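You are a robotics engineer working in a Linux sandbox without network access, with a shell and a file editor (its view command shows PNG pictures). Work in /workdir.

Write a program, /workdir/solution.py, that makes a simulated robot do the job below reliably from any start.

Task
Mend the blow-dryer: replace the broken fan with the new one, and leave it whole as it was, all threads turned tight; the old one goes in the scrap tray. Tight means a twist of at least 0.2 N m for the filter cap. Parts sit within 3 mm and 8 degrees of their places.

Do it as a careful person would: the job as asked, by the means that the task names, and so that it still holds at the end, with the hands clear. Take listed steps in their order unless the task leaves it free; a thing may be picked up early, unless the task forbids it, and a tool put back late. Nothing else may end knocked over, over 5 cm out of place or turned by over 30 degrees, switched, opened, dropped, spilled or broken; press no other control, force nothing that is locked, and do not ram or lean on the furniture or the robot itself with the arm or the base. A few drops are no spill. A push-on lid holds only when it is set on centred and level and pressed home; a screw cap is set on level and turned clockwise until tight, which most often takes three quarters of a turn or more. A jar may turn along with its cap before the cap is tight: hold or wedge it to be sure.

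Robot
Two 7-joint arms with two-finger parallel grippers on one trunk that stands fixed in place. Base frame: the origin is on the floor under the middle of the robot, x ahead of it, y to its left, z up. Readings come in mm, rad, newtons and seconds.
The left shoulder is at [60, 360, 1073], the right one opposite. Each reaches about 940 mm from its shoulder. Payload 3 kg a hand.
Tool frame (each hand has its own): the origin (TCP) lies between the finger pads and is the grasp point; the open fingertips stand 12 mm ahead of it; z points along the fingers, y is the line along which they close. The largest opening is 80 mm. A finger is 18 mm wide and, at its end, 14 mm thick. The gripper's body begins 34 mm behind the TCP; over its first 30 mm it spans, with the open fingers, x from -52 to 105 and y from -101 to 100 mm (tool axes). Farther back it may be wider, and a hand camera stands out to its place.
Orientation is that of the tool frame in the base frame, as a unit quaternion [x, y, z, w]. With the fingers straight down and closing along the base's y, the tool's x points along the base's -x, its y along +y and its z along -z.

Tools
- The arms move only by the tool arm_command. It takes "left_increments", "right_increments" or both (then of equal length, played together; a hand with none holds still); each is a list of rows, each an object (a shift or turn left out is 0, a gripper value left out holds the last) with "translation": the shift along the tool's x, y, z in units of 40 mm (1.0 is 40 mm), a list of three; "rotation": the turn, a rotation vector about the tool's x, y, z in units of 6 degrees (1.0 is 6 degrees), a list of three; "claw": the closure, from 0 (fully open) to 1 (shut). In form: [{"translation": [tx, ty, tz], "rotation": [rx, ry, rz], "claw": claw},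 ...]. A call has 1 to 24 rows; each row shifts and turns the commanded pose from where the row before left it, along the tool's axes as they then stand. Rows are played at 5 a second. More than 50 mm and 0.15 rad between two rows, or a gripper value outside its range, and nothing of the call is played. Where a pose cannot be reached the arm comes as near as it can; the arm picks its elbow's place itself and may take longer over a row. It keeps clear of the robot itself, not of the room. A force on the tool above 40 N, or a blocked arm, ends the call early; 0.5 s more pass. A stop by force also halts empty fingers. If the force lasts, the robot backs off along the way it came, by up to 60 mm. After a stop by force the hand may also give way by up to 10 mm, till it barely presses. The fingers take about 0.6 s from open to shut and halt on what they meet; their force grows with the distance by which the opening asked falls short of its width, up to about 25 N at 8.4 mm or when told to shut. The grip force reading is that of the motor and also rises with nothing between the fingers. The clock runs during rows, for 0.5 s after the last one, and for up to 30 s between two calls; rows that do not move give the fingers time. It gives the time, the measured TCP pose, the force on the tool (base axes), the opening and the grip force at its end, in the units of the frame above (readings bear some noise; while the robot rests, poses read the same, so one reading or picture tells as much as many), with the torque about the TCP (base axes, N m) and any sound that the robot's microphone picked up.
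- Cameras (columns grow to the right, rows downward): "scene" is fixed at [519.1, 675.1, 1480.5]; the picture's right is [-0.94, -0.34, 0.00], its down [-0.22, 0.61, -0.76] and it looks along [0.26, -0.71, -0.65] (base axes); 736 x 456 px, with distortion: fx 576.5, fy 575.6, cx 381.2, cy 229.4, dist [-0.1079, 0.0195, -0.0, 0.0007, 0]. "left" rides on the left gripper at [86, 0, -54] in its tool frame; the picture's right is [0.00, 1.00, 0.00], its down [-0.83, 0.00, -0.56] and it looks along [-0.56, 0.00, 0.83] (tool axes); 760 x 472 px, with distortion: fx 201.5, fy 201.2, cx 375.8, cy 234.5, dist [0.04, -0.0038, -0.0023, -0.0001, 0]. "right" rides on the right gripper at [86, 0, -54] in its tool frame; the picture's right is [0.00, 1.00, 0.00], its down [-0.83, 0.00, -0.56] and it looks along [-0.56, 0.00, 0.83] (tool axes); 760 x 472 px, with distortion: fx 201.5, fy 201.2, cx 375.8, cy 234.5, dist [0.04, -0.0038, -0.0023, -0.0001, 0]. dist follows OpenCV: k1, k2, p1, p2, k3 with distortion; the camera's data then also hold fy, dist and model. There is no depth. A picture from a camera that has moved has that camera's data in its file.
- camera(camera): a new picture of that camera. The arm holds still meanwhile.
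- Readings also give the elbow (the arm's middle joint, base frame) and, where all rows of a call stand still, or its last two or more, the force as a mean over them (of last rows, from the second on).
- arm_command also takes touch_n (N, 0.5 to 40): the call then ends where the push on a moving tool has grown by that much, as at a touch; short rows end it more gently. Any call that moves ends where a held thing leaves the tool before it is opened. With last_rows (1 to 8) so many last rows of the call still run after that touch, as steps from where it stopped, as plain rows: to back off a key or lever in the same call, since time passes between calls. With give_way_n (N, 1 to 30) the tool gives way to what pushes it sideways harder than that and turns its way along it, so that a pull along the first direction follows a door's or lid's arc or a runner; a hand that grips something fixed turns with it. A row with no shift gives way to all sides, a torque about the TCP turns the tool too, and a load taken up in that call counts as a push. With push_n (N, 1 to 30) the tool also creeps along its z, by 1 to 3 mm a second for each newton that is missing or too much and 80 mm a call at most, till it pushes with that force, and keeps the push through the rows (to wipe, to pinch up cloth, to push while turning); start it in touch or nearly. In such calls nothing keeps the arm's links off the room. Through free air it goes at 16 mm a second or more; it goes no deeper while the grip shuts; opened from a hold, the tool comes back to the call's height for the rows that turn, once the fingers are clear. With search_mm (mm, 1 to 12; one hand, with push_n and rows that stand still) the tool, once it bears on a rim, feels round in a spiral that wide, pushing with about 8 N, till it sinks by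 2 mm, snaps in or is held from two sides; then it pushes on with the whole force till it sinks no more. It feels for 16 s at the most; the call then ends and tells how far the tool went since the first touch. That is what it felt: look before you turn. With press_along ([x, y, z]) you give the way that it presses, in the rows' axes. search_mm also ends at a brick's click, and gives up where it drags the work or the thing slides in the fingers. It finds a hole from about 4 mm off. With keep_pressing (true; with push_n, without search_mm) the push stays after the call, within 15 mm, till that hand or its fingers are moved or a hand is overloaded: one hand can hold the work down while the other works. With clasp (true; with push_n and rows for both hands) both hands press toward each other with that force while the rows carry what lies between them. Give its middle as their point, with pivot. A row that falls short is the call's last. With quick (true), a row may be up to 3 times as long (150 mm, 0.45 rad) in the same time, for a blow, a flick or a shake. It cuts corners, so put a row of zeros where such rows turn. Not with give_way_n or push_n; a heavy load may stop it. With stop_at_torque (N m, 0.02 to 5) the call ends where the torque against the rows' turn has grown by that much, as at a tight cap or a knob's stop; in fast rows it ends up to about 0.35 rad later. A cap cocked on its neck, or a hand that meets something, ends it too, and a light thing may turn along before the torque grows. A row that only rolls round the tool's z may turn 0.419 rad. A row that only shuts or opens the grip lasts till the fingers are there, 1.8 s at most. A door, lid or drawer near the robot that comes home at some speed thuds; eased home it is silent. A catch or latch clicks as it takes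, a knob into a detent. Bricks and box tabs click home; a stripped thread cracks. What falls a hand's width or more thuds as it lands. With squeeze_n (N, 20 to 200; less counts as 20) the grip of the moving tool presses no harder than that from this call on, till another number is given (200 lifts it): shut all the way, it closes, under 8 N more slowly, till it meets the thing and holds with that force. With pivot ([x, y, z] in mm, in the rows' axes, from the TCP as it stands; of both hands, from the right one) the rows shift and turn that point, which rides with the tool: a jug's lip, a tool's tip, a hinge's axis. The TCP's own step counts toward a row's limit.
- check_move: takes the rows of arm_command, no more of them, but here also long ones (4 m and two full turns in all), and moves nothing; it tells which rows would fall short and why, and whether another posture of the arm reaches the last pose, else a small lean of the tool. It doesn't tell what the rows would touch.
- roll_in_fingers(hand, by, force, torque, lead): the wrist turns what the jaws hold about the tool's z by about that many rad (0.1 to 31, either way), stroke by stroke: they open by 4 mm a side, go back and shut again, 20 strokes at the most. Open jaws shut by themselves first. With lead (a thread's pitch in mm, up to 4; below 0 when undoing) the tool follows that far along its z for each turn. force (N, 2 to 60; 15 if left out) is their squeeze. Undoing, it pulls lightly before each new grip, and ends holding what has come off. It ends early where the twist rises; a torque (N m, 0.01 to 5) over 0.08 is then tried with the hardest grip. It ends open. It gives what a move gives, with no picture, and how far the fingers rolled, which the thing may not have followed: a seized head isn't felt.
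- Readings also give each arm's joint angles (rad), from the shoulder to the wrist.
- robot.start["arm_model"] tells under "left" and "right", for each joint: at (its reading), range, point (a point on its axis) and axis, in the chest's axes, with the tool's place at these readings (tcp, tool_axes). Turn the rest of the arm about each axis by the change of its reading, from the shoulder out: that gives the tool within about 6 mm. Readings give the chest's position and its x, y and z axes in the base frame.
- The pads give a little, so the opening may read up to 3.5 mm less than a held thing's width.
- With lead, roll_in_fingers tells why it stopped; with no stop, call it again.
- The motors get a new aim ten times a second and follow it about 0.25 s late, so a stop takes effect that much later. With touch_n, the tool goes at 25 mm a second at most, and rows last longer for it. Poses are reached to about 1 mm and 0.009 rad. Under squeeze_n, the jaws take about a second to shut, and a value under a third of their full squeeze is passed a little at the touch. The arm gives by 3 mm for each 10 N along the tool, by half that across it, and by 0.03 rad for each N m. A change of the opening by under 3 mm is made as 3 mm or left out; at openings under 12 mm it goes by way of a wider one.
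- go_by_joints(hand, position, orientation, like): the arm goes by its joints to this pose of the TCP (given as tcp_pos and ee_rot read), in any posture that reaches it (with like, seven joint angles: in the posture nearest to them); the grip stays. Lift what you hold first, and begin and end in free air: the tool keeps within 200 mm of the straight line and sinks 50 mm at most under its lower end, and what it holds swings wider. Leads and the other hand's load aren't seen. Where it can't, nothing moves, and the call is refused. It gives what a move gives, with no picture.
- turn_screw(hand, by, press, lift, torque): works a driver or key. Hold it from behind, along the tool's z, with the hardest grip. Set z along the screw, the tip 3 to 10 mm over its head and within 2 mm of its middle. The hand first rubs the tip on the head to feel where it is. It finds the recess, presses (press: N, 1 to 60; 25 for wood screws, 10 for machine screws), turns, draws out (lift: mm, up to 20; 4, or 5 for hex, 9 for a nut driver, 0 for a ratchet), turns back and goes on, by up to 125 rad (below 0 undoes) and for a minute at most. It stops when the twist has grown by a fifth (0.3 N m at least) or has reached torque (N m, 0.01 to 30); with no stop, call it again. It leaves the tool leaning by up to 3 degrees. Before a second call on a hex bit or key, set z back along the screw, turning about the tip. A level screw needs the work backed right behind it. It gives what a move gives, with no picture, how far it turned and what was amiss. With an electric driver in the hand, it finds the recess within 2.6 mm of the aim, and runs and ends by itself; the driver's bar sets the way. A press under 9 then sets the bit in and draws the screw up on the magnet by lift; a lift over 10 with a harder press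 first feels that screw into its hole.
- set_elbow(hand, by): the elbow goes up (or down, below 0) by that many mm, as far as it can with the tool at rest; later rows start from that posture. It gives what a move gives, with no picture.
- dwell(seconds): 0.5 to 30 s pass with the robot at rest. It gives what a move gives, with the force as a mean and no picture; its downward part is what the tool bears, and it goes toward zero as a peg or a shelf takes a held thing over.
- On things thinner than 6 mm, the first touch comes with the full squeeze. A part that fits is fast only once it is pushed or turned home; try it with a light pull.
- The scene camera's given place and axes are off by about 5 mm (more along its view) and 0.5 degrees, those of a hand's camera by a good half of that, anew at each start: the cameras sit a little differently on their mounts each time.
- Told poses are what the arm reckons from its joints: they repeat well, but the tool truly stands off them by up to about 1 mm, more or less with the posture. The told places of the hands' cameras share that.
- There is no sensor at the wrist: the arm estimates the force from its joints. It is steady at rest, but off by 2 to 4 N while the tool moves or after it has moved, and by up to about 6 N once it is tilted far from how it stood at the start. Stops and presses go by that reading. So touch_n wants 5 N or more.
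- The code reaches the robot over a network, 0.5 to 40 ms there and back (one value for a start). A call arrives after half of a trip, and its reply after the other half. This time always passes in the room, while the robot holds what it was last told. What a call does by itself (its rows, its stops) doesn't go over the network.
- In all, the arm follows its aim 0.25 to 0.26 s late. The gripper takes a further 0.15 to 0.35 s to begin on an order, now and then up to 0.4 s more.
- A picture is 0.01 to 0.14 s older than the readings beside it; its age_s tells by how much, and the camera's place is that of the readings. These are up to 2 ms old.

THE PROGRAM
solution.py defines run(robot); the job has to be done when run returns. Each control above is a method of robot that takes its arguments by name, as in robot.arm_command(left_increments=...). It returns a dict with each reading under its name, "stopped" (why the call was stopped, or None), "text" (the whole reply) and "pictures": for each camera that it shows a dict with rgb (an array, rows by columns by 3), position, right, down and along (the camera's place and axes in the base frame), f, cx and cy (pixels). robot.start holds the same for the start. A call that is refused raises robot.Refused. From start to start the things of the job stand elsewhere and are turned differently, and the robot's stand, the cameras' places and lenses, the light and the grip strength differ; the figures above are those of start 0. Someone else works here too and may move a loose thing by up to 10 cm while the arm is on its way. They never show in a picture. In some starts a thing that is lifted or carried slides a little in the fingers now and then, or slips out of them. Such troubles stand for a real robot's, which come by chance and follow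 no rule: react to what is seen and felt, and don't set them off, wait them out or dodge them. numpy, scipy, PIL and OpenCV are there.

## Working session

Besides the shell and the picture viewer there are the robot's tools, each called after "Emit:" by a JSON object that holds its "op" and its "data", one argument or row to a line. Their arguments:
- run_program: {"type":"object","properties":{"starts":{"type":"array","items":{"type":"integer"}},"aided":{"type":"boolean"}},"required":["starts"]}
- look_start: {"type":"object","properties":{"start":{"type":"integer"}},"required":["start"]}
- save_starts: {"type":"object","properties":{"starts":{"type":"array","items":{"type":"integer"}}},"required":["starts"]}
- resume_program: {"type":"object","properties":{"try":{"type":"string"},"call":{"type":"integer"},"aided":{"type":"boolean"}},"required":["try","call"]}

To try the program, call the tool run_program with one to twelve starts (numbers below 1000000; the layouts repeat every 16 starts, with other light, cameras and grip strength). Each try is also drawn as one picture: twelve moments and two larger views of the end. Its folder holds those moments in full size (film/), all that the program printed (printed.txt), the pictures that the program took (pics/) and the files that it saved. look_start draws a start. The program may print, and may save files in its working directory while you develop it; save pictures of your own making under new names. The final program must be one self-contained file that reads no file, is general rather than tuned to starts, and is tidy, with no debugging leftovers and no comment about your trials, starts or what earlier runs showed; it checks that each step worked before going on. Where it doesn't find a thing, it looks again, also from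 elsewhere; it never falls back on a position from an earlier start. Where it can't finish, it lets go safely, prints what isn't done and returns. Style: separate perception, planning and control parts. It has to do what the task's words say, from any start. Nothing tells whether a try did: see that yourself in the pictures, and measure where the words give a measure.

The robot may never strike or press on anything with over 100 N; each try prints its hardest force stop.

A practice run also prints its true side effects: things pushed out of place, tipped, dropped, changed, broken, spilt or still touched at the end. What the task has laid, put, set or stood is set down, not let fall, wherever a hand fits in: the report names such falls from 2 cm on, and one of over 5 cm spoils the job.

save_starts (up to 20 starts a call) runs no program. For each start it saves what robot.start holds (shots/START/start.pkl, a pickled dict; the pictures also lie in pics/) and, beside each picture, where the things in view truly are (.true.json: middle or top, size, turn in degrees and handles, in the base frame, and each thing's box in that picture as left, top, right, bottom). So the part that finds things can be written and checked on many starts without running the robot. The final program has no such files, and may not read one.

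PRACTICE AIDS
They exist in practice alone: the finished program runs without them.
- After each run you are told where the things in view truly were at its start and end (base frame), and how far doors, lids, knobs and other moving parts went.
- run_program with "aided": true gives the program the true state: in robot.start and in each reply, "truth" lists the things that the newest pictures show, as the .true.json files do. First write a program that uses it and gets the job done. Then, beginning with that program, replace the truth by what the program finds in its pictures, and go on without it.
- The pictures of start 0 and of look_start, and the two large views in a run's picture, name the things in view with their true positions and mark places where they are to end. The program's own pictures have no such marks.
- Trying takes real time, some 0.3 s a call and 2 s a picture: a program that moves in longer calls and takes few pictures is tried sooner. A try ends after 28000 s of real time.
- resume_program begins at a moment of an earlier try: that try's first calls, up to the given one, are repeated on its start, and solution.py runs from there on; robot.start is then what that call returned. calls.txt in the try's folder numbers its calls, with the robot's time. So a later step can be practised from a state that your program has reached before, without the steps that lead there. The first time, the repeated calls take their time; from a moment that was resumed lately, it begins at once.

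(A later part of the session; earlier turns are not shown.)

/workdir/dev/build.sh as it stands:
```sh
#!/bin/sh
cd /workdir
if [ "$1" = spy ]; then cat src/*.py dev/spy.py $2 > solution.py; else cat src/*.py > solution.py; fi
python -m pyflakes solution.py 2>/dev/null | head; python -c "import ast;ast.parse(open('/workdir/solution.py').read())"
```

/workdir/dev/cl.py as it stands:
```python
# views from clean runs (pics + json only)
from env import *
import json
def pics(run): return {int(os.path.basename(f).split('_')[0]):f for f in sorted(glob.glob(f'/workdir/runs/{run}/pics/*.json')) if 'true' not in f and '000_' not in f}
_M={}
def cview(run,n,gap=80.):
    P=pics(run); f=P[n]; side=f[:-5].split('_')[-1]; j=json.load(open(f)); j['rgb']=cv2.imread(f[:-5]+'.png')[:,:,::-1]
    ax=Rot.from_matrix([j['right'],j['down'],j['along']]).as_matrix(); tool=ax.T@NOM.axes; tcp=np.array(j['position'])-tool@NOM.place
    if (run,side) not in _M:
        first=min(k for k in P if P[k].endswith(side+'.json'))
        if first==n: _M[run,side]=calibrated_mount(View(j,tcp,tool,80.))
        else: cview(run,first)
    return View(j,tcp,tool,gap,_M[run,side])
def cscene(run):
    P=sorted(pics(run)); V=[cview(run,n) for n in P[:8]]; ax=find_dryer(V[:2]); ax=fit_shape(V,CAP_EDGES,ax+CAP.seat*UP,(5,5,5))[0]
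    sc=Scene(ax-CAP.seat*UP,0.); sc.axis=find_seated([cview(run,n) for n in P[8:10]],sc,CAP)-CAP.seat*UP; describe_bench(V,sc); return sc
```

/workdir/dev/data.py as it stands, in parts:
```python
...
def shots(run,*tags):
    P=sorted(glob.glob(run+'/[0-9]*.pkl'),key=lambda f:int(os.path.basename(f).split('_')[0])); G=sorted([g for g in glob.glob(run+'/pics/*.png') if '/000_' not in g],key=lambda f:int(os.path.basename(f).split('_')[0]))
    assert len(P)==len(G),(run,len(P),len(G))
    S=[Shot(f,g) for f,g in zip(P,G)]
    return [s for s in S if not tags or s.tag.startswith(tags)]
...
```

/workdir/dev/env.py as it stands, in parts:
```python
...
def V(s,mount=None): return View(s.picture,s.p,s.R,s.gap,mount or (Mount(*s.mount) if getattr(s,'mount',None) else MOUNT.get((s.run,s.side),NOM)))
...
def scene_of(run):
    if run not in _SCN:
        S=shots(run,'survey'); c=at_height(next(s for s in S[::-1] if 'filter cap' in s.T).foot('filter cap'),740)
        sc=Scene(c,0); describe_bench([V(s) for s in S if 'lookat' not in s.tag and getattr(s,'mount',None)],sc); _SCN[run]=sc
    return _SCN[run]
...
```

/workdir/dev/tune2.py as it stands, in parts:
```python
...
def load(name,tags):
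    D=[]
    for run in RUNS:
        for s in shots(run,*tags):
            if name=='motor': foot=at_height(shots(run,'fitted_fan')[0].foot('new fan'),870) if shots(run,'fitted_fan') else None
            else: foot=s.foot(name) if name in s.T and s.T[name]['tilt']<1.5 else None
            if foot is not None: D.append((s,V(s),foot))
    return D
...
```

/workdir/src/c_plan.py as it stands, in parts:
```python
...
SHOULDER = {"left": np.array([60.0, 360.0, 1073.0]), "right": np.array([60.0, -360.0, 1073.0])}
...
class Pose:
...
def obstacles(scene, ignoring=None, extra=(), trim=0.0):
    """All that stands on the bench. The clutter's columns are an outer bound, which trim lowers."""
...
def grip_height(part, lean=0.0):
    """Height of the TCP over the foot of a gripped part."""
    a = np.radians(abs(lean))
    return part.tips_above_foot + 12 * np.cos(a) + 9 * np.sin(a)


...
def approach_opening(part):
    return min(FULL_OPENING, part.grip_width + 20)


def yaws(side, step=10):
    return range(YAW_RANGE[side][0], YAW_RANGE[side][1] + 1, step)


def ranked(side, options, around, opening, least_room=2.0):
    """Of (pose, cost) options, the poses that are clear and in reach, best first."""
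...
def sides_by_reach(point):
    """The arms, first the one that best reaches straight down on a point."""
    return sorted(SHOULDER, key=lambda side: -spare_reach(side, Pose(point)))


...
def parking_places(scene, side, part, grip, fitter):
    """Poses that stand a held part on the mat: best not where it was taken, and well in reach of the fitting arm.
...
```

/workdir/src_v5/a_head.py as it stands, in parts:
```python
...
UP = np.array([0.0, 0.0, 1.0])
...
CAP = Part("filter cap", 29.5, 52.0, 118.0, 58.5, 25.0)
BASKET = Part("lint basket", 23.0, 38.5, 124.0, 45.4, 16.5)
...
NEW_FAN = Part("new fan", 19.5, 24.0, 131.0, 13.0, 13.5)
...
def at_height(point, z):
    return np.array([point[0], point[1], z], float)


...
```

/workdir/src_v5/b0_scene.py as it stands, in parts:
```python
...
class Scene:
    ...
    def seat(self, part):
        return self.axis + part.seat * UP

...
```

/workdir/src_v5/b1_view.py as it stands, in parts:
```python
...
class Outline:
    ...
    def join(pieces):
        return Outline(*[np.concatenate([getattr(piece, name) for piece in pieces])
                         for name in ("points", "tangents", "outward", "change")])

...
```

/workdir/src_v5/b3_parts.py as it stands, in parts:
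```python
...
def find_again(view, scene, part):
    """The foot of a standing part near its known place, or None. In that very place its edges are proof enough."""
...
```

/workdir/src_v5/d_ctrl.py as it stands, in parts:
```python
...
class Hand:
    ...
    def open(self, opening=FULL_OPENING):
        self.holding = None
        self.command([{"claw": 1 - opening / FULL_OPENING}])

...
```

```bash
cd /workdir/dev; cat > pk3.py <<'EOF'
import cl
from cl import *
runs=[f'051_start{i}' for i in range(111,123)]+['046_start107','046_start108','046_start109','046_start110']
for run in runs[int(sys.argv[1])::2]:
    sc=cscene(run); cl._M.clear(); w=sides_by_reach(sc.seat(CAP)+60*UP)[0]
    if NEW_FAN not in sc.lying: print(run,'no fan'); continue
    for part in (CAP,BASKET):
        P=parking_places(sc,w,part,Pose(sc.seat(part)+30*UP),w); sc.lying[part]=at_height(P[0].point,sc.bench); sc.fitted.remove(part)
    out=f'{run[-3:]} {w[0]}'
    for part in (NEW_FAN,BASKET):
        foot=sc.lying.pop(part); out+=f' | {part.name[:4]}'
        for side in SHOULDER:
            out+=' '+side[0]+':'+','.join(str(len(parking_places(sc,side,part,Pose(foot+30*UP,0,lean),w))-1) for lean in (-25,-10,0,35))
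        sc.lying[part]=foot
    print(out,flush=True); del sc
EOF
(python pk3.py 0 > /tmp/a0 2>&1 & python pk3.py 1 > /tmp/a1 2>&1; wait); cat /tmp/a0 /tmp/a1 | tail -30
```

```text
111 l | new  l:7,14,14,14 r:9,14,14,14 | lint l:14,14,14,14 r:11,14,14,14
113 l | new  l:14,14,14,14 r:14,14,14,14 | lint l:14,14,14,14 r:14,14,14,14
115 l | new  l:3,14,14,14 r:14,14,14,14 | lint l:3,14,14,14 r:6,14,14,14
117 l | new  l:9,14,14,14 r:14,14,14,14 | lint l:14,14,14,14 r:14,14,14,14
119 l | new  l:14,14,14,14 r:14,14,14,14 | lint l:14,14,14,14 r:14,14,14,14
121 l | new  l:8,14,14,14 r:14,14,14,14 | lint l:14,14,14,14 r:14,14,14,14
107 l | new  l:14,14,14,14 r:14,14,14,14 | lint l:12,14,14,10 r:14,14,14,11
109 l | new  l:14,14,14,14 r:14,14,14,14 | lint l:14,14,14,14 r:9,14,14,14
112 l | new  l:5,14,14,8 r:10,14,14,6 | lint l:14,14,14,14 r:3,14,14,14
114 l | new  l:14,14,14,14 r:14,14,14,14 | lint l:14,14,14,14 r:14,14,14,14
116 r | new  l:8,14,14,14 r:14,14,14,14 | lint l:4,14,14,14 r:12,14,14,14
118 l | new  l:8,14,14,14 r:14,14,14,14 | lint l:7,14,14,14 r:12,14,14,14
120 l | new  l:3,14,14,14 r:14,14,14,14 | lint l:3,14,14,14 r:6,14,14,14
122 r | new  l:14,14,14,14 r:14,14,14,14 | lint l:14,14,14,14 r:14,14,14,14
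108 l | new  l:4,14,14,14 r:4,14,14,14 | lint l:14,14,14,14 r:14,14,14,14
110 l | new  l:1,14,14,14 r:14,14,14,14 | lint l:6,14,14,14 r:9,14,14,14
```

```bash
cd /workdir; cat > dev/t_lean.py <<'EOF'

_gr=grasps; _seen=set()
def grasps(scene,sides,part):
    if part.name not in _seen:
        _seen.add(part.name); foot=scene.lying[part]
        for lean in ((40,35) if part==CAP else (35,)):
            for side in sides:
                options=[(Pose(foot+grip_height(part,lean)*UP,yaw,lean),0.01*abs(yaw)) for yaw in yaws(side,5)]
                yield side,ranked(side,options,obstacles(scene,part,trim=15),approach_opening(part),2)
    yield from _gr(scene,sides,part)
_fh=find_held; _n=[0]
def find_held(view,part,ref):
    r=_fh(view,part,ref); _n[0]+=1
    return None if _n[0]==1 else r
EOF
dev/build.sh spy dev/t_lean.py
```

```text
(no output)
```

Emit:
{"op": "run_program", "data": {
  "starts": [119,4,13,10],
  "aided": true
}}

```text
start 119: the program ran to its end; ended at 615 s after 332 calls; force stops 0; side effects: none; picture: runs/052_start119/film.png
truly, at the start (base frame, mm): lint basket middle [728.0, 12.0, 883.0], turned -25.0 degrees; new fan middle [739.0, 185.0, 752.0], turned -92.0 degrees; filter cap middle [728.0, 12.0, 884.0], turned -25.0 degrees; scrap tray top [758.0, -118.0, 744.0], turned -90.0 degrees; little pot middle [613.0, -256.0, 753.0], turned -90.0 degrees; little pot middle [613.0, -336.0, 753.0], turned -90.0 degrees; square lotion bottle middle [708.0, -283.0, 779.0], turned -82.0 degrees; little funnel middle [703.0, -216.0, 762.0], turned -90.0 degrees; cord inlet middle [596.0, 255.0, 750.0], turned -90.0 degrees; capacitor middle [588.0, 335.0, 750.0], turned -90.0 degrees; square spray bottle middle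 [788.0, -283.0, 779.0], turned -82.0 degrees; square shampoo bottle middle [788.0, -216.0, 779.0], turned -82.0 degrees; switch block middle [596.0, 407.0, 750.0], turned -90.0 degrees; pot lid middle [613.0, -506.0, 746.0], turned -90.0 degrees; kit caddy middle [738.0, -421.0, 754.0], turned -90.0 degrees; scrap tray middle [758.0, -118.0, 753.0], turned -90.0 degrees
truly, at the end (base frame, mm): lint basket middle [728.0, 12.0, 883.0], turned -24.0 degrees; filter cap middle [728.0, 13.0, 884.0], turned -25.0 degrees; broken fan middle [753.0, -117.0, 756.0], turned -115.0 degrees; scrap tray top [759.0, -118.0, 744.0], turned -90.0 degrees; capacitor middle [588.0, 335.0, 750.0], turned -90.0 degrees; little pot middle [613.0, -336.0, 753.0], turned -90.0 degrees; cord inlet middle [596.0, 255.0, 750.0], turned -90.0 degrees; little pot middle [613.0, -256.0, 753.0], turned -90.0 degrees; pot lid middle [613.0, -506.0, 746.0], turned -90.0 degrees; cold shot button middle [666.0, 406.0, 750.0], turned -90.0 degrees; square lotion bottle middle [708.0, -283.0, 779.0], turned -82.0 degrees; bottom shell middle [690.0, 493.0, 771.0], turned -90.0 degrees; kit caddy middle [738.0, -421.0, 754.0], turned -90.0 degrees; little funnel middle [703.0, -216.0, 762.0], turned -90.0 degrees; top shell middle [730.0, 298.0, 763.0], turned -90.0 degrees; bottle cap middle [708.0, -556.0, 748.0], turned -90.0 degrees
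Trying again, because the new fan has slid in the fingers.
Trying again, because the lint basket has to be gripped anew.
solution.py:52: RuntimeWarning: invalid value encountered in divide
  return v / np.linalg.norm(v, axis=-1, keepdims=True)
Trying again, because the filter cap has to be gripped anew.
The blow-dryer is mended.

start 4: the program ran to its end; ended at 653 s after 363 calls; force stops 0; side effects: none; picture: runs/052_start4/film.png
truly, at the start (base frame, mm): lint basket middle [728.0, -38.0, 883.0], turned -25.0 degrees; new fan middle [594.0, 69.0, 752.0], turned -91.0 degrees; filter cap middle [728.0, -38.0, 884.0], turned -25.0 degrees; scrap tray top [758.0, -168.0, 744.0], turned -90.0 degrees; capacitor middle [588.0, 285.0, 750.0], turned -90.0 degrees; cord inlet middle [596.0, 205.0, 750.0], turned -90.0 degrees; top shell middle [730.0, 248.0, 763.0], turned -90.0 degrees; cold shot button middle [666.0, 357.0, 750.0], turned -90.0 degrees; switch block middle [596.0, 357.0, 750.0], turned -90.0 degrees; bottom shell middle [690.0, 443.0, 771.0], turned -90.0 degrees; blow-dryer body middle [750.0, 8.0, 813.0], turned -25.0 degrees; little pot middle [613.0, -306.0, 753.0], turned -90.0 degrees; travel dryer leaflet middle [935.0, 445.0, 873.0], turned -90.0 degrees; little funnel middle [703.0, -266.0, 762.0], turned -90.0 degrees; little pot middle [613.0, -386.0, 753.0], turned -90.0 degrees
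truly, at the end (base frame, mm): lint basket middle [728.0, -38.0, 883.0], turned -20.0 degrees; filter cap middle [728.0, -39.0, 884.0], turned 156.0 degrees; broken fan middle [756.0, -167.0, 756.0], turned -95.0 degrees; scrap tray top [758.0, -168.0, 744.0], turned -90.0 degrees; switch block middle [596.0, 357.0, 750.0], turned -90.0 degrees; little pot middle [613.0, -386.0, 753.0], turned -90.0 degrees; capacitor middle [588.0, 285.0, 750.0], turned -90.0 degrees; little pot middle [613.0, -306.0, 753.0], turned -90.0 degrees; cold shot button middle [666.0, 357.0, 750.0], turned -90.0 degrees; square lotion bottle middle [708.0, -333.0, 779.0], turned -82.0 degrees; cord inlet middle [596.0, 205.0, 750.0], turned -90.0 degrees; bottom shell middle [690.0, 443.0, 771.0], turned -90.0 degrees; pot lid middle [613.0, -556.0, 746.0], turned -90.0 degrees; little funnel middle [703.0, -266.0, 762.0], turned -90.0 degrees; mouth grille middle [682.0, 570.0, 761.0], turned 0.0 degrees; kit caddy middle [738.0, -471.0, 754.0], turned -90.0 degrees
Trying again, because the new fan has slid in the fingers.
Trying again, because the lint basket has to be gripped anew.
solution.py:52: RuntimeWarning: invalid value encountered in divide
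  return v / np.linalg.norm(v, axis=-1, keepdims=True)
Trying again, because the filter cap has to be gripped anew.
The blow-dryer is mended.

start 13: the program ran to its end; ended at 637 s after 353 calls; force stops 0; side effects: none; picture: runs/052_start13/film.png
truly, at the start (base frame, mm): new fan middle [708.0, 249.0, 752.0], turned -74.0 degrees; filter cap middle [778.0, 112.0, 884.0], turned -25.0 degrees; scrap tray top [808.0, -18.0, 744.0], turned -90.0 degrees; little pot middle [663.0, -156.0, 753.0], turned -90.0 degrees; little funnel middle [753.0, -116.0, 762.0], turned -90.0 degrees; little pot middle [663.0, -236.0, 753.0], turned -90.0 degrees; square lotion bottle middle [758.0, -183.0, 779.0], turned -82.0 degrees; square shampoo bottle middle [838.0, -116.0, 779.0], turned -82.0 degrees; square spray bottle middle [838.0, -183.0, 779.0], turned -82.0 degrees; scrap tray middle [808.0, -18.0, 753.0], turned -90.0 degrees; blow-dryer body middle [800.0, 158.0, 813.0], turned -25.0 degrees; kit caddy middle [788.0, -321.0, 754.0], turned -90.0 degrees; cord inlet middle [646.0, 355.0, 750.0], turned -90.0 degrees; pot lid middle [663.0, -406.0, 746.0], turned -90.0 degrees; capacitor middle [638.0, 435.0, 750.0], turned -90.0 degrees
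truly, at the end (base frame, mm): lint basket middle [778.0, 113.0, 883.0], turned -23.0 degrees; filter cap middle [778.0, 112.0, 884.0], turned -29.0 degrees; broken fan middle [795.0, -33.0, 756.0], turned -75.0 degrees; scrap tray top [808.0, -18.0, 744.0], turned -90.0 degrees; capacitor middle [638.0, 435.0, 750.0], turned -90.0 degrees; cord inlet middle [646.0, 355.0, 750.0], turned -90.0 degrees; pot lid middle [663.0, -406.0, 746.0], turned -90.0 degrees; switch block middle [646.0, 506.0, 750.0], turned -90.0 degrees; little pot middle [663.0, -236.0, 753.0], turned -90.0 degrees; cold shot button middle [716.0, 506.0, 750.0], turned -90.0 degrees; bottle cap middle [758.0, -456.0, 748.0], turned -90.0 degrees; little pot middle [663.0, -156.0, 753.0], turned -90.0 degrees; kit caddy middle [788.0, -321.0, 754.0], turned -90.0 degrees; top shell middle [780.0, 398.0, 763.0], turned -90.0 degrees; square lotion bottle middle [758.0, -183.0, 779.0], turned -82.0 degrees
Trying again, because the new fan has slid in the fingers.
Trying again, because the lint basket has to be gripped anew.
solution.py:52: RuntimeWarning: invalid value encountered in divide
  return v / np.linalg.norm(v, axis=-1, keepdims=True)
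Trying again, because the filter cap has to be gripped anew.
The blow-dryer is mended.

start 10: the program ran to its end; ended at 654 s after 366 calls; force stops 0; side effects: none; picture: runs/052_start10/film.png
truly, at the start (base frame, mm): new fan middle [687.0, -9.0, 752.0], turned -83.0 degrees; filter cap middle [778.0, -88.0, 884.0], turned -25.0 degrees; scrap tray top [808.0, -218.0, 744.0], turned -90.0 degrees; capacitor middle [638.0, 235.0, 750.0], turned -90.0 degrees; switch block middle [646.0, 307.0, 750.0], turned -90.0 degrees; cold shot button middle [716.0, 307.0, 750.0], turned -90.0 degrees; cord inlet middle [646.0, 155.0, 750.0], turned -90.0 degrees; top shell middle [780.0, 198.0, 763.0], turned -90.0 degrees; bottom shell middle [740.0, 393.0, 771.0], turned -90.0 degrees; mouth grille middle [732.0, 520.0, 761.0], turned 0.0 degrees; blow-dryer body middle [800.0, -42.0, 813.0], turned -25.0 degrees; travel dryer leaflet middle [985.0, 395.0, 873.0], turned -90.0 degrees; little pot middle [663.0, -356.0, 753.0], turned -90.0 degrees; heater middle [828.0, 530.0, 760.0], turned -180.0 degrees
truly, at the end (base frame, mm): lint basket middle [779.0, -89.0, 883.0], turned -23.0 degrees; filter cap middle [779.0, -88.0, 884.0], turned 156.0 degrees; broken fan middle [803.0, -215.0, 756.0], turned -115.0 degrees; scrap tray top [808.0, -218.0, 744.0], turned -90.0 degrees; switch block middle [646.0, 307.0, 750.0], turned -90.0 degrees; little pot middle [663.0, -356.0, 753.0], turned -90.0 degrees; little pot middle [663.0, -436.0, 753.0], turned -90.0 degrees; capacitor middle [638.0, 235.0, 750.0], turned -90.0 degrees; cold shot button middle [716.0, 307.0, 750.0], turned -90.0 degrees; square lotion bottle middle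 [758.0, -383.0, 779.0], turned -82.0 degrees; little funnel middle [753.0, -316.0, 762.0], turned -90.0 degrees; bottom shell middle [740.0, 393.0, 771.0], turned -90.0 degrees; mouth grille middle [732.0, 520.0, 761.0], turned 0.0 degrees; cord inlet middle [646.0, 155.0, 750.0], turned -90.0 degrees; pot lid middle [663.0, -606.0, 746.0], turned -90.0 degrees; intake screen middle [732.0, 600.0, 764.0], turned 0.0 degrees
solution.py:52: RuntimeWarning: invalid value encountered in divide
  return v / np.linalg.norm(v, axis=-1, keepdims=True)
Trying again, because the new fan has slid in the fingers.
Trying again, because the lint basket has to be gripped anew.
Trying again, because the filter cap has to be gripped anew.
The blow-dryer is mended.
```

```bash
cd /workdir/dev; cat data.py | head -40; cat > cy1.py <<'EOF'
import pickle,glob,os,sys
for run in sys.argv[1:]:
    out=[];last=None
    for f in sorted(glob.glob(f'/workdir/runs/{run}/[0-9]*.pkl')):
        d=pickle.load(open(f,'rb')); t=next((t for t in d.get('truth') or [] if t['name']=='filter cap'),None)
        if t:
            k=[v for kk,v in t.items() if 'turn' in kk or 'yaw' in kk]; cur=(round(k[0]),round(t['centre'][2]))
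            if last is None or abs(cur[0]-last[0])>2 or abs(cur[1]-last[1])>2: out.append(f"{d['call']}:{cur[0]}@{cur[1]}")
            last=cur
    print(run,' '.join(out))
EOF
python cy1.py 052_start119 052_start4 052_start13 052_start10 047_start105 047_start107 047_start109 025_start34 025_start26 025_start36 029_start1 029_start2 029_start4 029_start5 029_start6 029_start7 029_start8 029_start9
```

```text
import glob,pickle,os,cv2,numpy as np
from scipy.spatial.transform import Rotation as Rot
class Shot:
    def __init__(s,f,png):
        d=pickle.load(open(f,'rb')); s.__dict__.update(d); s.png=png; s.run=os.path.dirname(f); s.name=os.path.basename(s.run)+'/'+os.path.basename(f)[:-4]
        s.T={t['name']:t for t in (d['truth'] or []) if 'centre' in t}
        s.tray=next((t for t in (d['truth'] or []) if t['name']=='scrap tray' and 'top' in t),None)
        if s.q is not None: s.R=Rot.from_quat(s.q).as_matrix(); s.p=np.array(s.p)
    @property
    def rgb(s): return cv2.imread(s.png)[:,:,::-1]
    @property
    def picture(s): return dict(s.pic,rgb=s.rgb)
    def foot(s,name):
        t=s.T[name]; return np.array([*t['centre'][:2],t['foot_top_z'][0]])
def shots(run,*tags):
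    P=sorted(glob.glob(run+'/[0-9]*.pkl'),key=lambda f:int(os.path.basename(f).split('_')[0])); G=sorted([g for g in glob.glob(run+'/pics/*.png') if '/000_' not in g],key=lambda f:int(os.path.basename(f).split('_')[0]))
    assert len(P)==len(G),(run,len(P),len(G))
    S=[Shot(f,g) for f,g in zip(P,G)]
    return [s for s in S if not tags or s.tag.startswith(tags)]
RUNS=sorted(glob.glob('/workdir/runs/01[78]_*'),key=lambda r:int(r.split('start')[-1]))
def montage(ims,cols,out='/workdir/dev/v.png'):
    ims=list(ims)
    while len(ims)%cols: ims.append(np.zeros_like(ims[0]))
    cv2.imwrite(out,np.vstack([np.hstack(ims[i:i+cols]) for i in range(0,len(ims),cols)]))
def crop(rgb,box,sc,gamma=1.0,text=None):
    x0,y0,x1,y1=box
    im=cv2.resize(np.ascontiguousarray(rgb[y0:y1,x0:x1,::-1]).astype(np.float32),None,fx=sc,fy=sc,interpolation=cv2.INTER_CUBIC)
    im=(255*np.clip(im/255.,0,1)**gamma).astype(np.uint8)
    if text: cv2.putText(im,text,(3,14),0,0.45,(0,255,255),1)
    return im
def dots(im,uv,box,sc,col=(0,255,0),r=0):
    for p in (np.reshape(uv,(-1,2))-box[:2]+0.5)*sc-0.5:
        if np.isfinite(p).all() and np.abs(p).max()<1e4: cv2.circle(im,(int(round(p[0])),int(round(p[1]))),r,col,-1)
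    return im
052_start119 5:-25@884 47:-26@766 319:-25@960 328:-25@884
052_start4 5:-25@884 49:154@766 348:156@959 359:156@884
052_start13 5:-25@884 47:-27@766 339:-28@959 349:-29@884
052_start10 5:-25@884 50:154@766 309:157@766 351:156@958 362:156@884
047_start105 5:-25@884 49:-26@766 242:-26@959 251:-26@884
047_start107 5:-25@884 45:-67@766 250:-22@958 262:-23@884
047_start109 5:-25@884 49:-26@766 232:-27@960 241:-27@884
025_start34 3:-25@884 45:49@890 68:49@766 208:49@959 220:46@884
025_start26 3:-25@884 44:154@766 186:154@960 198:154@884
025_start36 3:-25@884 44:154@766 184:154@961 192:152@884
029_start1 3:-25@884 44:-26@766 359:-36@766 398:-36@959 407:-36@884
029_start2 3:-25@884 43:-27@766 346:-27@961 354:-28@884
029_start4 3:-25@884 51:154@766 228:154@959 237:155@884
029_start5 3:-25@884 43:-26@766 203:-27@959 213:-27@884
029_start6 3:-25@884 45:-4@766 227:-29@766 266:-29@961 274:-31@884
029_start7 3:-25@884 46:-26@766 205:-26@963 214:-27@884
029_start8 3:-25@884 44:-26@766 189:79@770 251:-86@766 278:-86@960 290:-88@884
029_start9 3:-25@884 44:-26@766 271:-26@959 279:-28@884
```

```bash
cd /workdir/dev; cat ../src/b1_view.py | sed -n 1,250p
```

```text
# ---------------------------------------------------------------------------------------------
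# Perception
# ---------------------------------------------------------------------------------------------

STEEL_BLUE, STEEL_GREEN = 0.045, -0.012


@dataclass(frozen=True)
class Mount:
    """A hand camera's place and axes in the tool frame, and the gains that take out its colour cast."""
    place: np.ndarray
    axes: np.ndarray
    gains: np.ndarray


class View:
    """A hand camera's picture, with the pose and opening of the hand that took it."""

    def __init__(self, picture, tcp, tool, gap, mount=None):
        told_axes = Rotation.from_matrix([picture["right"], picture["down"], picture["along"]]).as_matrix()
        self.mount = mount or Mount((np.array(picture["position"]) - tcp) @ tool, told_axes @ tool, np.ones(3))
        self.rgb = np.ascontiguousarray(picture["rgb"] * self.mount.gains, np.float32)
        self.tcp, self.tool, self.gap = tcp, tool, gap
        self.focal = np.array([picture["f"], picture.get("fy", picture["f"])])
        self.centre = np.array([picture["cx"], picture["cy"]])
        self.dist = np.array(picture.get("dist", np.zeros(5)), float)

    @property
    def origin(self):
        return self.tcp + self.tool @ self.mount.place

    @cached_property
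    def tones(self):
        """Lightness, blue against yellow, red against green, and how far the hue is from that of steel."""
        mix = np.array([[1 / 3, 1 / 3, 1 / 3], [-0.5, -0.5, 1], [1, -1, 0]], np.float32)
        _, blue, green = np.moveaxis(self.colours, -1, 0)
        off_steel = np.minimum(np.hypot(blue - STEEL_BLUE, 2 * (green - STEEL_GREEN)), 0.15)
        return np.dstack([cv2.GaussianBlur(self.rgb, (0, 0), 0.7) @ mix.T, self.brightness * off_steel])

    @cached_property
    def colours(self):
        """Lightness against the whole picture's, and the logarithms of blue over red and green over both."""
        smooth = cv2.GaussianBlur(self.rgb, (0, 0), 1.0)
        red, green, blue = np.moveaxis(np.log(smooth + 4), -1, 0)
        return np.dstack([smooth.mean(-1) / self.brightness, blue - red, green - (red + blue) / 2])

    @cached_property
    def brightness(self):
        return float(np.median(self.rgb[::8, ::8]))

    def project(self, points):
        local = (points - self.origin) @ (self.tool @ self.mount.axes.T)
        depth = np.maximum(local[..., 2], 1e-3)
        x, y = np.clip(local[..., 0] / depth, -3, 3), np.clip(local[..., 1] / depth, -3, 3)
        k1, k2, p1, p2, k3 = self.dist
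        r2 = np.minimum(x * x + y * y, 6.0)
        gain = 1 + r2 * (k1 + r2 * (k2 + r2 * k3))
        bent = [x * gain + 2 * p1 * x * y + p2 * (r2 + 2 * x * x), y * gain + 2 * p2 * x * y + p1 * (r2 + 2 * y * y)]
        return np.stack(bent, -1) * self.focal + self.centre

    def scale_at(self, point):
        """Pixels to the millimetre."""
        return self.focal[0] / np.linalg.norm(point - self.origin)

    def colours_at(self, points):
        return np.moveaxis(sample(self.colours, self.project(points)), -1, 0)

    def sees(self, points, balls=()):
        """Which points lie in the picture and are hidden neither by this hand nor by a (centre, radius) ball."""
        pixels = self.project(points)
        height, width = self.rgb.shape[:2]
        seen = ((pixels > 1) & (pixels < (width - 2, height - 2))).all(-1)
        lens, local = self.mount.place, (points - self.tcp) @ self.tool
        ray = local - lens
        for x in (10.0, 0.0, -10.0):
            share = (x - lens[0]) / np.minimum(ray[..., 0], -1e-6)
            side, z = np.abs(lens[1] + share * ray[..., 1]) - self.gap / 2, lens[2] + share * ray[..., 2]
            finger = (z < 13.5) & (side > -1.5 + np.clip(-12 - z, 0, 8)) & (side < 16 + np.clip(-4 - z, 0, 14))
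            seen &= (share > 1) | ~(finger | (z < -26))
        length = np.linalg.norm(ray, axis=-1)
        for centre, radius in balls:
            to_ball = (centre - self.origin) @ self.tool
            along = ray @ to_ball / length
            seen &= (along > length) | (to_ball @ to_ball - along ** 2 > radius ** 2)
        return seen


def sample(image, pixels):
    flat = pixels.reshape(-1, 2).astype(np.float32)
    padded = np.pad(flat, ((0, -len(flat) % 1024), (0, 0))).reshape(-1, 1024, 2)
    values = cv2.remap(image, padded, None, cv2.INTER_LINEAR, borderMode=cv2.BORDER_REPLICATE)
    return values.reshape(-1, *image.shape[2:])[:len(flat)].reshape(pixels.shape[:-1] + image.shape[2:])


LIGHTER, DARKER, DIFFERENT = (1, 0, 0, 0), (-1, 0, 0, 0), (0, 0, 0, 0)
DULLER, OFF_STEEL, LESS_RED = (-0.5, -2, 0, 0), (0, -1.5, 0, 5), (0, 0, -1, 0)


@dataclass
class Outline:
    """Edge points, their tangents and outward directions, and how the tones change going outward."""
    points: np.ndarray
    tangents: np.ndarray
    outward: np.ndarray
    change: np.ndarray

    @staticmethod
    def join(pieces):
        return Outline(*[np.concatenate([getattr(piece, name) for piece in pieces])
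                         for name in ("points", "tangents", "outward", "change")])

    @staticmethod
    def line(start, end, outward, change, count=16):
        points = np.linspace(start, end, count)
        return Outline(points, np.tile(unit(points[-1] - points[0]), (count, 1)), np.tile(outward, (count, 1)),
                       np.tile(change, (count, 1)))

    @staticmethod
    def arc(radius, z, first, last, change, spacing=1.3):
        angles = np.linspace(first, last, int(np.radians(last - first) * radius / spacing) + 2)
        return Outline(radius * heading(angles) + z * UP, heading(angles + 90), heading(angles),
                       np.tile(change, (len(angles), 1)))

    def placed(self, origin, axes=np.eye(3)):
        return Outline(origin + self.points @ axes.T, self.tangents @ axes.T, self.outward @ axes.T, self.change)

    def where(self, keep):
        return Outline(self.points[keep], self.tangents[keep], self.outward[keep], self.change[keep])


def edge_strength(view, outline, points, reach):
    """For each set of points (a shifted copy of the outline's), how well each lies on an edge, from -1 to 1."""
    here = view.project(outline.points)
    normals = unit((view.project(outline.points + 0.1 * outline.tangents) - here)[:, ::-1] * (1, -1))
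    normals *= np.sign(((view.project(outline.points + 0.1 * outline.outward) - here) * normals).sum(1))[:, None]
    pixels = view.project(points)
    step = sample(view.tones, pixels + reach * normals) - sample(view.tones, pixels - reach * normals)
    step = ndimage.uniform_filter1d(step, 5, axis=-2)
    step = np.where(outline.change.any(1), (step * outline.change).sum(-1), np.linalg.norm(step[..., :3], axis=-1))
    return step / (np.abs(step) + 0.25 * view.brightness)


def climb(score, start, span, finest=0.05):
    """Coarse-to-fine grid search for the parameters with the highest score; score(trials, coarseness)."""
    best, span = np.array(start, float), np.array(span, float)
    ticks = np.linspace(-1, 1, 13)
    while True:
        trials = best + lattice(*[ticks * s if s else [0.0] for s in span])
        spacing = span * (ticks[1] - ticks[0])
        values = score(trials, spacing.max())
        best = trials[np.argmax(values)]
        if spacing.max() <= finest:
            return best, float(values.max())
        span, ticks = spacing * 1.2, np.linspace(-1, 1, 5)


PAD_SHIFT = np.array([0.5, 0.0, -2.0])


def pad_outline(gap):
    """The dark finger pads as the hand's own camera sees them, in the tool frame."""
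    pieces = []
    for side in (1.0, -1.0):
        inner, root, outer = side * (gap / 2 + np.array([1.5, 8.1, 8.93]))
        pieces += [Outline.line((9, inner, 11), (9, root, 11), (0, 0, 1), LIGHTER, 12),
                   Outline.line((9, outer, 9.5), (9, outer, -1), (0, side, 0), LIGHTER),
                   Outline.line((6, root, -3.23), (-7, root, -3.23), (0, side, 0), LIGHTER),
                   Outline.line((-9, inner, -3.23), (-9, root - side, -3.23), (-1, 0, 0), LIGHTER, 12)]
    return Outline.join(pieces).placed(PAD_SHIFT)


def calibrated_mount(view):
    """Where the camera truly sits, from where it sees the hand's open pads, and its cast, from the white body."""
    outline = pad_outline(view.gap).placed(view.tcp, view.tool)

    def score(shifts, coarseness):
        points = outline.points - (shifts @ view.tool.T)[:, None]
        return edge_strength(view, outline, points, max(0.8, 1.2 * coarseness)).mean(1)

    shift, quality = climb(score, np.zeros(3), (10, 10, 10))
    third = view.rgb.shape[1] // 3
    white = np.median(view.rgb[-40:-8, third:-third], axis=(0, 1))
    return Mount(view.mount.place + shift, view.mount.axes, white.mean() / white) if quality > 0.25 else None


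# Edges of things round their z axis: kind, radius, height or heights over the foot, and the change going outward.
CAP_EDGES = [("top", 28.8, 49.8, LIGHTER), ("sides", 28.9, (6, 44), LIGHTER), ("bottom", 29.0, 0.0, LIGHTER)]
BASKET_CONTOUR = [("top", 22.3, 38.0, OFF_STEEL), ("sides", 22.6, (4, 34), OFF_STEEL), ("bottom", 23.0, 0.0, OFF_STEEL)]
BASKET_ON_GREY = [("far", 22.3, 38.0, DULLER), ("near", 22.0, 37.5, DULLER)]
BASKET_ON_COLOUR = [("far", 22.3, 38.0, OFF_STEEL), ("near", 22.0, 37.5, DULLER)]
BASKET_TOP = [("far", 22.3, 38.0, DIFFERENT), ("far", 20.0, 37.7, LIGHTER), ("near", 22.4, 36.3, DARKER),
              ("near", 19.5, 36.5, LIGHTER), ("sides", 22.3, (10, 32), DIFFERENT)]
BASKET_SEATED = BASKET_TOP + [("near", 23.2, 7.5, DARKER)]
BASKET_HELD = BASKET_TOP + [("near", 23.0, -0.3, LIGHTER)]
FAN_EDGES = [("far", 6.9, 22.5, DARKER), ("near", 7.1, 22.5, DARKER), ("near", 20.0, 0.5, DARKER)]
OLD_FAN_ON_MAT = FAN_EDGES[:2] + [("near", 19.0, 1.0, DIFFERENT)]
FAN_HELD = [("near", 20.0, 0.25, DARKER), ("near", 18.6, 1.3, LIGHTER), ("sides", 6.6, (12, 21), DARKER)]
MOTOR_EDGES = [("far", 11.2, 0.0, DARKER), ("near", 11.1, 0.0, DARKER),
               ("far", 2.5, 13.9, DARKER), ("near", 2.5, 13.9, DARKER)]
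TRAY_EDGES = [("square", 49.0, (1.0, 25.0), LESS_RED)]


def shape_outline(shape, eye, sparse=1.0):
    """The edges of a shape as seen from a point, both in the shape's own frame."""
    toward, distance = np.degrees(np.arctan2(eye[1], eye[0])), np.hypot(eye[0], eye[1])
    pieces = []
    for kind, radius, z, change in shape:
        half = np.degrees(np.arccos(min(radius / max(distance, 1e-6), 0.9)))
        spacing = sparse * radius ** 0.5 / 4
        if kind in ("top", "bottom"):
            kind = "far" if (eye[2] > z) == (kind == "top") else "near"
        if kind == "near":
            pieces.append(Outline.arc(radius, z, toward - half, toward + half, change, spacing))
        elif kind == "far":
            pieces.append(Outline.arc(radius, z, toward + half, toward + 360 - half, change, spacing))
        elif kind == "square":
            for out in heading(np.arange(0, 360, 90)):
                middle = radius * out + z[0 if eye @ out > radius else 1] * UP
                along = 0.8 * radius * np.cross(UP, out)
                pieces.append(Outline.line(middle - along, middle + along, out, change, 30))
        elif distance > 1.3 * radius:
            for out in heading(toward + np.array([half, -half])):
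                start, end = (radius * out + height * UP for height in z)
                pieces.append(Outline.line(start, end, out, change, int(20 / sparse)))
    return Outline.join(pieces)


def visible_outline(view, shape, foot, axes=np.eye(3)):
    outline = shape_outline(shape, (view.origin - foot) @ axes).placed(foot, axes)
    return outline.where(view.sees(outline.points))


def fit_shape(views, shape, foot, span, axes=np.eye(3)):
    """The place of a shape near a guess, and how well its edges match there."""
    for span in (np.array(span, float), np.minimum(span, 0.8)):
        pairs = [(view, visible_outline(view, shape, foot, axes)) for view in views]
        pairs = [(view, outline) for view, outline in pairs if len(outline.points) > 15]
        if not pairs:
            return foot, 0.0

        def score(shifts, coarseness):
            return np.mean([edge_strength(view, outline, outline.points + shifts[:, None],
                                          max(0.8, 0.6 * coarseness * view.scale_at(foot))).mean(1)
                            for view, outline in pairs], axis=0)

        shift, quality = climb(score, np.zeros(3), span)
        foot = foot + shift
    return foot, quality
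```

```bash
cd /workdir/dev; cat > w1.py <<'EOF'
from env import *
import warnings,traceback
warnings.simplefilter('error',RuntimeWarning)
run='/workdir/runs/052_start119'; sc=scene_of(run)
for s in shots(run):
    if 'fetch' in s.tag or 'insert' in s.tag:
        part={'new':NEW_FAN,'lint':BASKET,'filter':CAP}[s.tag.split('-')[-1]]
        sc.lying[part]=s.foot(part.name)
        try:
            r=find_again(V(s),sc,part) if 'fetch' in s.tag else None
            print(s.name,None if r is None else r-s.foot(part.name))
        except RuntimeWarning: print(s.name,traceback.format_exc()[-700:])
EOF
python w1.py
```

```text
052_start119/115_puton-fetch-hasstayed-new [-0.8  0.8  0. ]
052_start119/119_puton-fetch-hasstayed-new [0.1  0.08 0.  ]
052_start119/127_puton-insert-new None
052_start119/153_puton-fetch-hasstayed-new [-1.28  0.52  0.  ]
052_start119/157_puton-fetch-hasstayed-new [0.68 1.04 0.  ]
052_start119/165_puton-insert-new None
052_start119/185_puton-fetch-hasstayed-lint [-1.45  1.32  0.  ]
052_start119/189_puton-fetch-hasstayed-lint [-0.3   1.06  0.  ]
052_start119/234_puton-fetch-hasstayed-lint [-1.41  1.35  0.  ]
052_start119/238_puton-fetch-hasstayed-lint [-0.06  1.23  0.  ]
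052_start119/246_puton-insert-lint None
052_start119/259_puton-fetch-hasstayed-filter [-0.26  0.97  0.  ]
052_start119/263_puton-fetch-hasstayed-filter n(spots) else np.zeros((1, 1))
             ~~~~~~~~~^^^^^^^^^^^^^^^^^^^^^^^^^^^^^^^^^^^^^^^^
  File "/workdir/src/b3_parts.py", line 51, in match_map
    score[likely] = colour[likely] * edge_strength(view, outline, points, reach).mean(1)
                                     ~~~~~~~~~~~~~^^^^^^^^^^^^^^^^^^^^^^^^^^^^^^
  File "/workdir/src/b1_view.py", line 136, in edge_strength
    normals = unit((view.project(outline.points + 0.1 * outline.tangents) - here)[:, ::-1] * (1, -1))
  File "/workdir/src/a_head.py", line 52, in unit
    return v / np.linalg.norm(v, axis=-1, keepdims=True)
           ~~^~~~~~~~~~~~~~~~~~~~~~~~~~~~~~~~~~~~~~~~~~~
RuntimeWarning: invalid value encountered in divide

052_start119/307_puton-fetch-hasstayed-filter [-1.4  -0.03  0.  ]
052_start119/311_puton-fetch-hasstayed-filter [-0.18  0.45  0.  ]
052_start119/319_puton-insert-filter None
```

```bash
cd /workdir; sed -i 's|    return v / np.linalg.norm(v, axis=-1, keepdims=True)|    return v / np.maximum(np.linalg.norm(v, axis=-1, keepdims=True), 1e-12)|' src/a_head.py; cd dev; python w1.py | grep filter; cat ../src/b3_parts.py
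```

```text
052_start119/259_puton-fetch-hasstayed-filter [-0.26  0.97  0.  ]
052_start119/263_puton-fetch-hasstayed-filter [1.1  0.91 0.  ]
052_start119/307_puton-fetch-hasstayed-filter [-1.4  -0.03  0.  ]
052_start119/311_puton-fetch-hasstayed-filter [-0.18  0.45  0.  ]
052_start119/319_puton-insert-filter None


@dataclass(frozen=True)
class Looks:
    """A part's edges on the bench (the most exact set first), on the dryer and in the hand, and its top's colour."""
    standing: list
    seated: list
    held: list
    top_radius: float
    light: tuple
    blue: tuple
    green: tuple

    def likeness(self, light, blue, green):
        ranges = ((light, self.light, 0.1), (blue, self.blue, 0.03), (green, self.green, 0.015))
        return np.prod([ramp(value, low - soft, low) * ramp(value, high + soft, high)
                        for value, (low, high), soft in ranges], axis=0)


LOOKS = {
    CAP: Looks([CAP_EDGES], CAP_EDGES, CAP_EDGES, 24.0, (0.0, 0.55), (-0.15, 0.12), (-0.05, 0.05)),
    BASKET: Looks([BASKET_ON_GREY, BASKET_ON_COLOUR], BASKET_SEATED, BASKET_HELD,
                  17.0, (0.5, 2.0), (0.0, 0.1), (-0.03, 0.015)),
    OLD_FAN: Looks([OLD_FAN_ON_MAT], FAN_EDGES, FAN_HELD, 4.0, (0.25, 1.7), (-0.75, -0.38), (0.07, 0.17)),
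    NEW_FAN: Looks([FAN_EDGES], FAN_EDGES, FAN_HELD, 4.0, (1.0, 4.0), (-0.06, 0.05), (-0.03, 0.03)),
}
# The parts that can be stood up after a fall: their contours, and the lightness that tells top from open end.
CUPS = {CAP: (CAP_EDGES, 0.17), BASKET: (BASKET_CONTOUR, 0.65)}
# Tilts and yaws of such a part, either end up: standing, lying, and propped against something.
CUP_STANCES = ([(0, 0)] + [(90, yaw) for yaw in range(0, 180, 10)]
               + [(tilt, yaw) for tilt in (25, 45, 65) for yaw in range(0, 360, 15)])


def top_likeness(view, part, feet):
    """How much of the top of a part standing at each foot has the part's own colour."""
    looks = LOOKS[part]
    top = looks.top_radius * np.vstack([heading(np.arange(0, 360, 40)), heading(np.arange(0, 360, 90)) / 2])
    return looks.likeness(*view.colours_at(feet[..., None, :] + top + part.height * UP)).mean(-1)


def match_map(views, part, spots, balls, shape, lies):
    """How well edges and colour match a part over each of some spots close together, for each way it may lie."""
    centre, scores = spots.mean(0), np.zeros((len(views), len(lies), len(spots)))
    for view, view_scores in zip(views, scores):
        colour = top_likeness(view, part, spots) * view.sees(spots + part.height * UP, balls)
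        likely = colour > 0.3
        for lie, score in zip(lies if likely.any() else (), view_scores):
            foot = centre + lie.foot(part)
            outline = shape_outline(shape, (view.origin - foot) @ lie.axes, 2.0).placed(foot, lie.axes)
            points, reach = outline.points + (spots[likely] - centre)[:, None], max(1.0, 1.2 * view.scale_at(foot))
            score[likely] = colour[likely] * edge_strength(view, outline, points, reach).mean(1)
    return np.sort(scores, axis=0)[-3:].mean(0)


def best_lie(views, scene, part, around, radius, shape, stances, least, earlier=()):
    """Where on the bench, and at which (tilt, yaw), a part matches best; None if nowhere well enough.

    What matches as well in earlier views, taken before the part came there, does not count.
    """
    balls, best = dryer_balls(scene), None
    lies = [Lie(part.middle_height(tilt) * UP, tilt, yaw) for tilt, yaw in stances]
    tile = lattice(np.arange(-24, 25, 2.0), np.arange(-24, 25, 2.0), [0.0])
    steps = np.arange(-((radius + 25) // 50), (radius + 25) // 50 + 1) * 50
    for offset in lattice(steps, steps, [0.0]):
        spots = at_height(around, scene.bench) + offset + tile
        spots = spots[(np.linalg.norm((spots - around)[:, :2], axis=1) < radius) & scene.has_room(spots, part)]
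        scores = match_map(views, part, spots, balls, shape, lies) if len(spots) else np.zeros((1, 1))
        if earlier and scores.max() > least:
            scores -= np.maximum(match_map(earlier, part, spots, balls, shape, lies), 0)
        if scores.max() > least:
            way, spot = np.unravel_index(scores.argmax(), scores.shape)
            least, best = scores.max(), replace(lies[way], middle=spots[spot] + lies[way].middle)
    if best is None:
        return None
    views = [view for view in views if view.sees(best.middle + part.height / 2 * UP, balls)]
    foot, _ = fit_shape(views, shape, best.foot(part), (2.5, 2.5, 0), best.axes)
    return replace(best, middle=best.middle + foot - best.foot(part))


def find_standing(views, scene, part, around, radius):
    """The foot of the part where it stands upright on the bench within a radius, or None."""
    lies = (best_lie(views, scene, part, around, radius, shape, [(0, 0)], 0.25) for shape in LOOKS[part].standing)
    return next((lie.foot(part) for lie in lies if lie), None)


def find_again(view, scene, part):
    """The foot of a standing part near its known place, or None. In that very place its edges are proof enough."""
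    foot = find_standing([view], scene, part, scene.lying[part], 130)
    if foot is not None:
        return foot
    foot, match = fit_shape([view], LOOKS[part].standing[0], scene.lying[part], (3, 3, 0))
    return foot if match > 0.28 else None


def end_lightness(views, part, lie, end):
    """How light the top (1) or the bottom (-1) end of a lying part looks; None if no view faces it."""
    outward = end * lie.axes[:, 2]
    middle = lie.middle + part.height / 2 * outward
    face = middle + 0.6 * part.radius * heading(np.arange(0, 360, 20)) @ lie.axes.T
    seen = [view.colours_at(face)[0] for view in views if unit(view.origin - middle) @ outward > 0.25]
    return np.median(seen) if seen else None


def find_cup(views, scene, part, around, radius):
    """How a cap or basket rests on the bench within a radius, or None. Its open end is the darker one."""
    contour, in_shade = CUPS[part]
    lie = best_lie(views, scene, part, around, radius, contour, CUP_STANCES, 0.18, scene.first_views)
    if lie is None:
        return None
    top, bottom = (end_lightness(views, part, lie, end) or in_shade for end in (1, -1))
    return lie if top > bottom else Lie(lie.middle, 180 - lie.tilt, lie.yaw + 180)


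def find_seated(views, scene, part):
    """The foot of the part where it sits on the dryer, home or a little above, or None."""
    foot, match = fit_shape(views, LOOKS[part].seated, scene.seat(part) + 4 * UP, (7, 7, 9))
    return foot if match > 0.18 and max(top_likeness(view, part, foot) for view in views) > 0.5 else None


def find_motor(views, scene):
    """The middle of the bare motor's top, or None."""
    top, match = fit_shape(views, MOTOR_EDGES, scene.axis + MOTOR_TOP * UP, (6, 6, 4))
    return top if match > 0.33 else None


def find_held(view, part, foot):
    """The foot of an upright held part in the tool frame, or None. One picture does not tell a fan's height."""
    span = (6, 6, 0 if part == NEW_FAN else 8)
    foot, match = fit_shape([view], LOOKS[part].held, view.tcp + view.tool @ foot, span)
    return (foot - view.tcp) @ view.tool if match > 0.2 else None


def describe_bench(views, scene):
    """Fill in the scene round a dryer whose axis is known. Returns the name of the first thing not found."""
    scene.first_views = views
    scene.handle = find_handle(views, scene.axis)
    if scene.handle is None:
        return "the handle"
    tray = find_tray(views, scene)
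    if tray is None:
        return "the scrap tray"
    scene.tray, scene.tray_yaw = tray
    scene.backdrop = find_backdrop(views, scene)
    if scene.backdrop is None:
        return "the leaflet"
    mat = find_mat(views, scene)
    if mat is None:
        return "the mat"
    scene.mat, scene.bare_spots = mat
    scene.clutter, scene.low_clutter = find_clutter(views, scene)
    scene.lying[NEW_FAN] = find_standing(views, scene, NEW_FAN, scene.axis, 330)
    return "the new fan" if scene.lying[NEW_FAN] is None else None
```

```bash
cd /workdir; dev/build.sh; python dev/lint.py; cp solution.py dev/clean_v6.py; rm -rf src_v6; cp -r src src_v6
```

```text
unused numpy 12
undefined set()
long [] lines 1715
```

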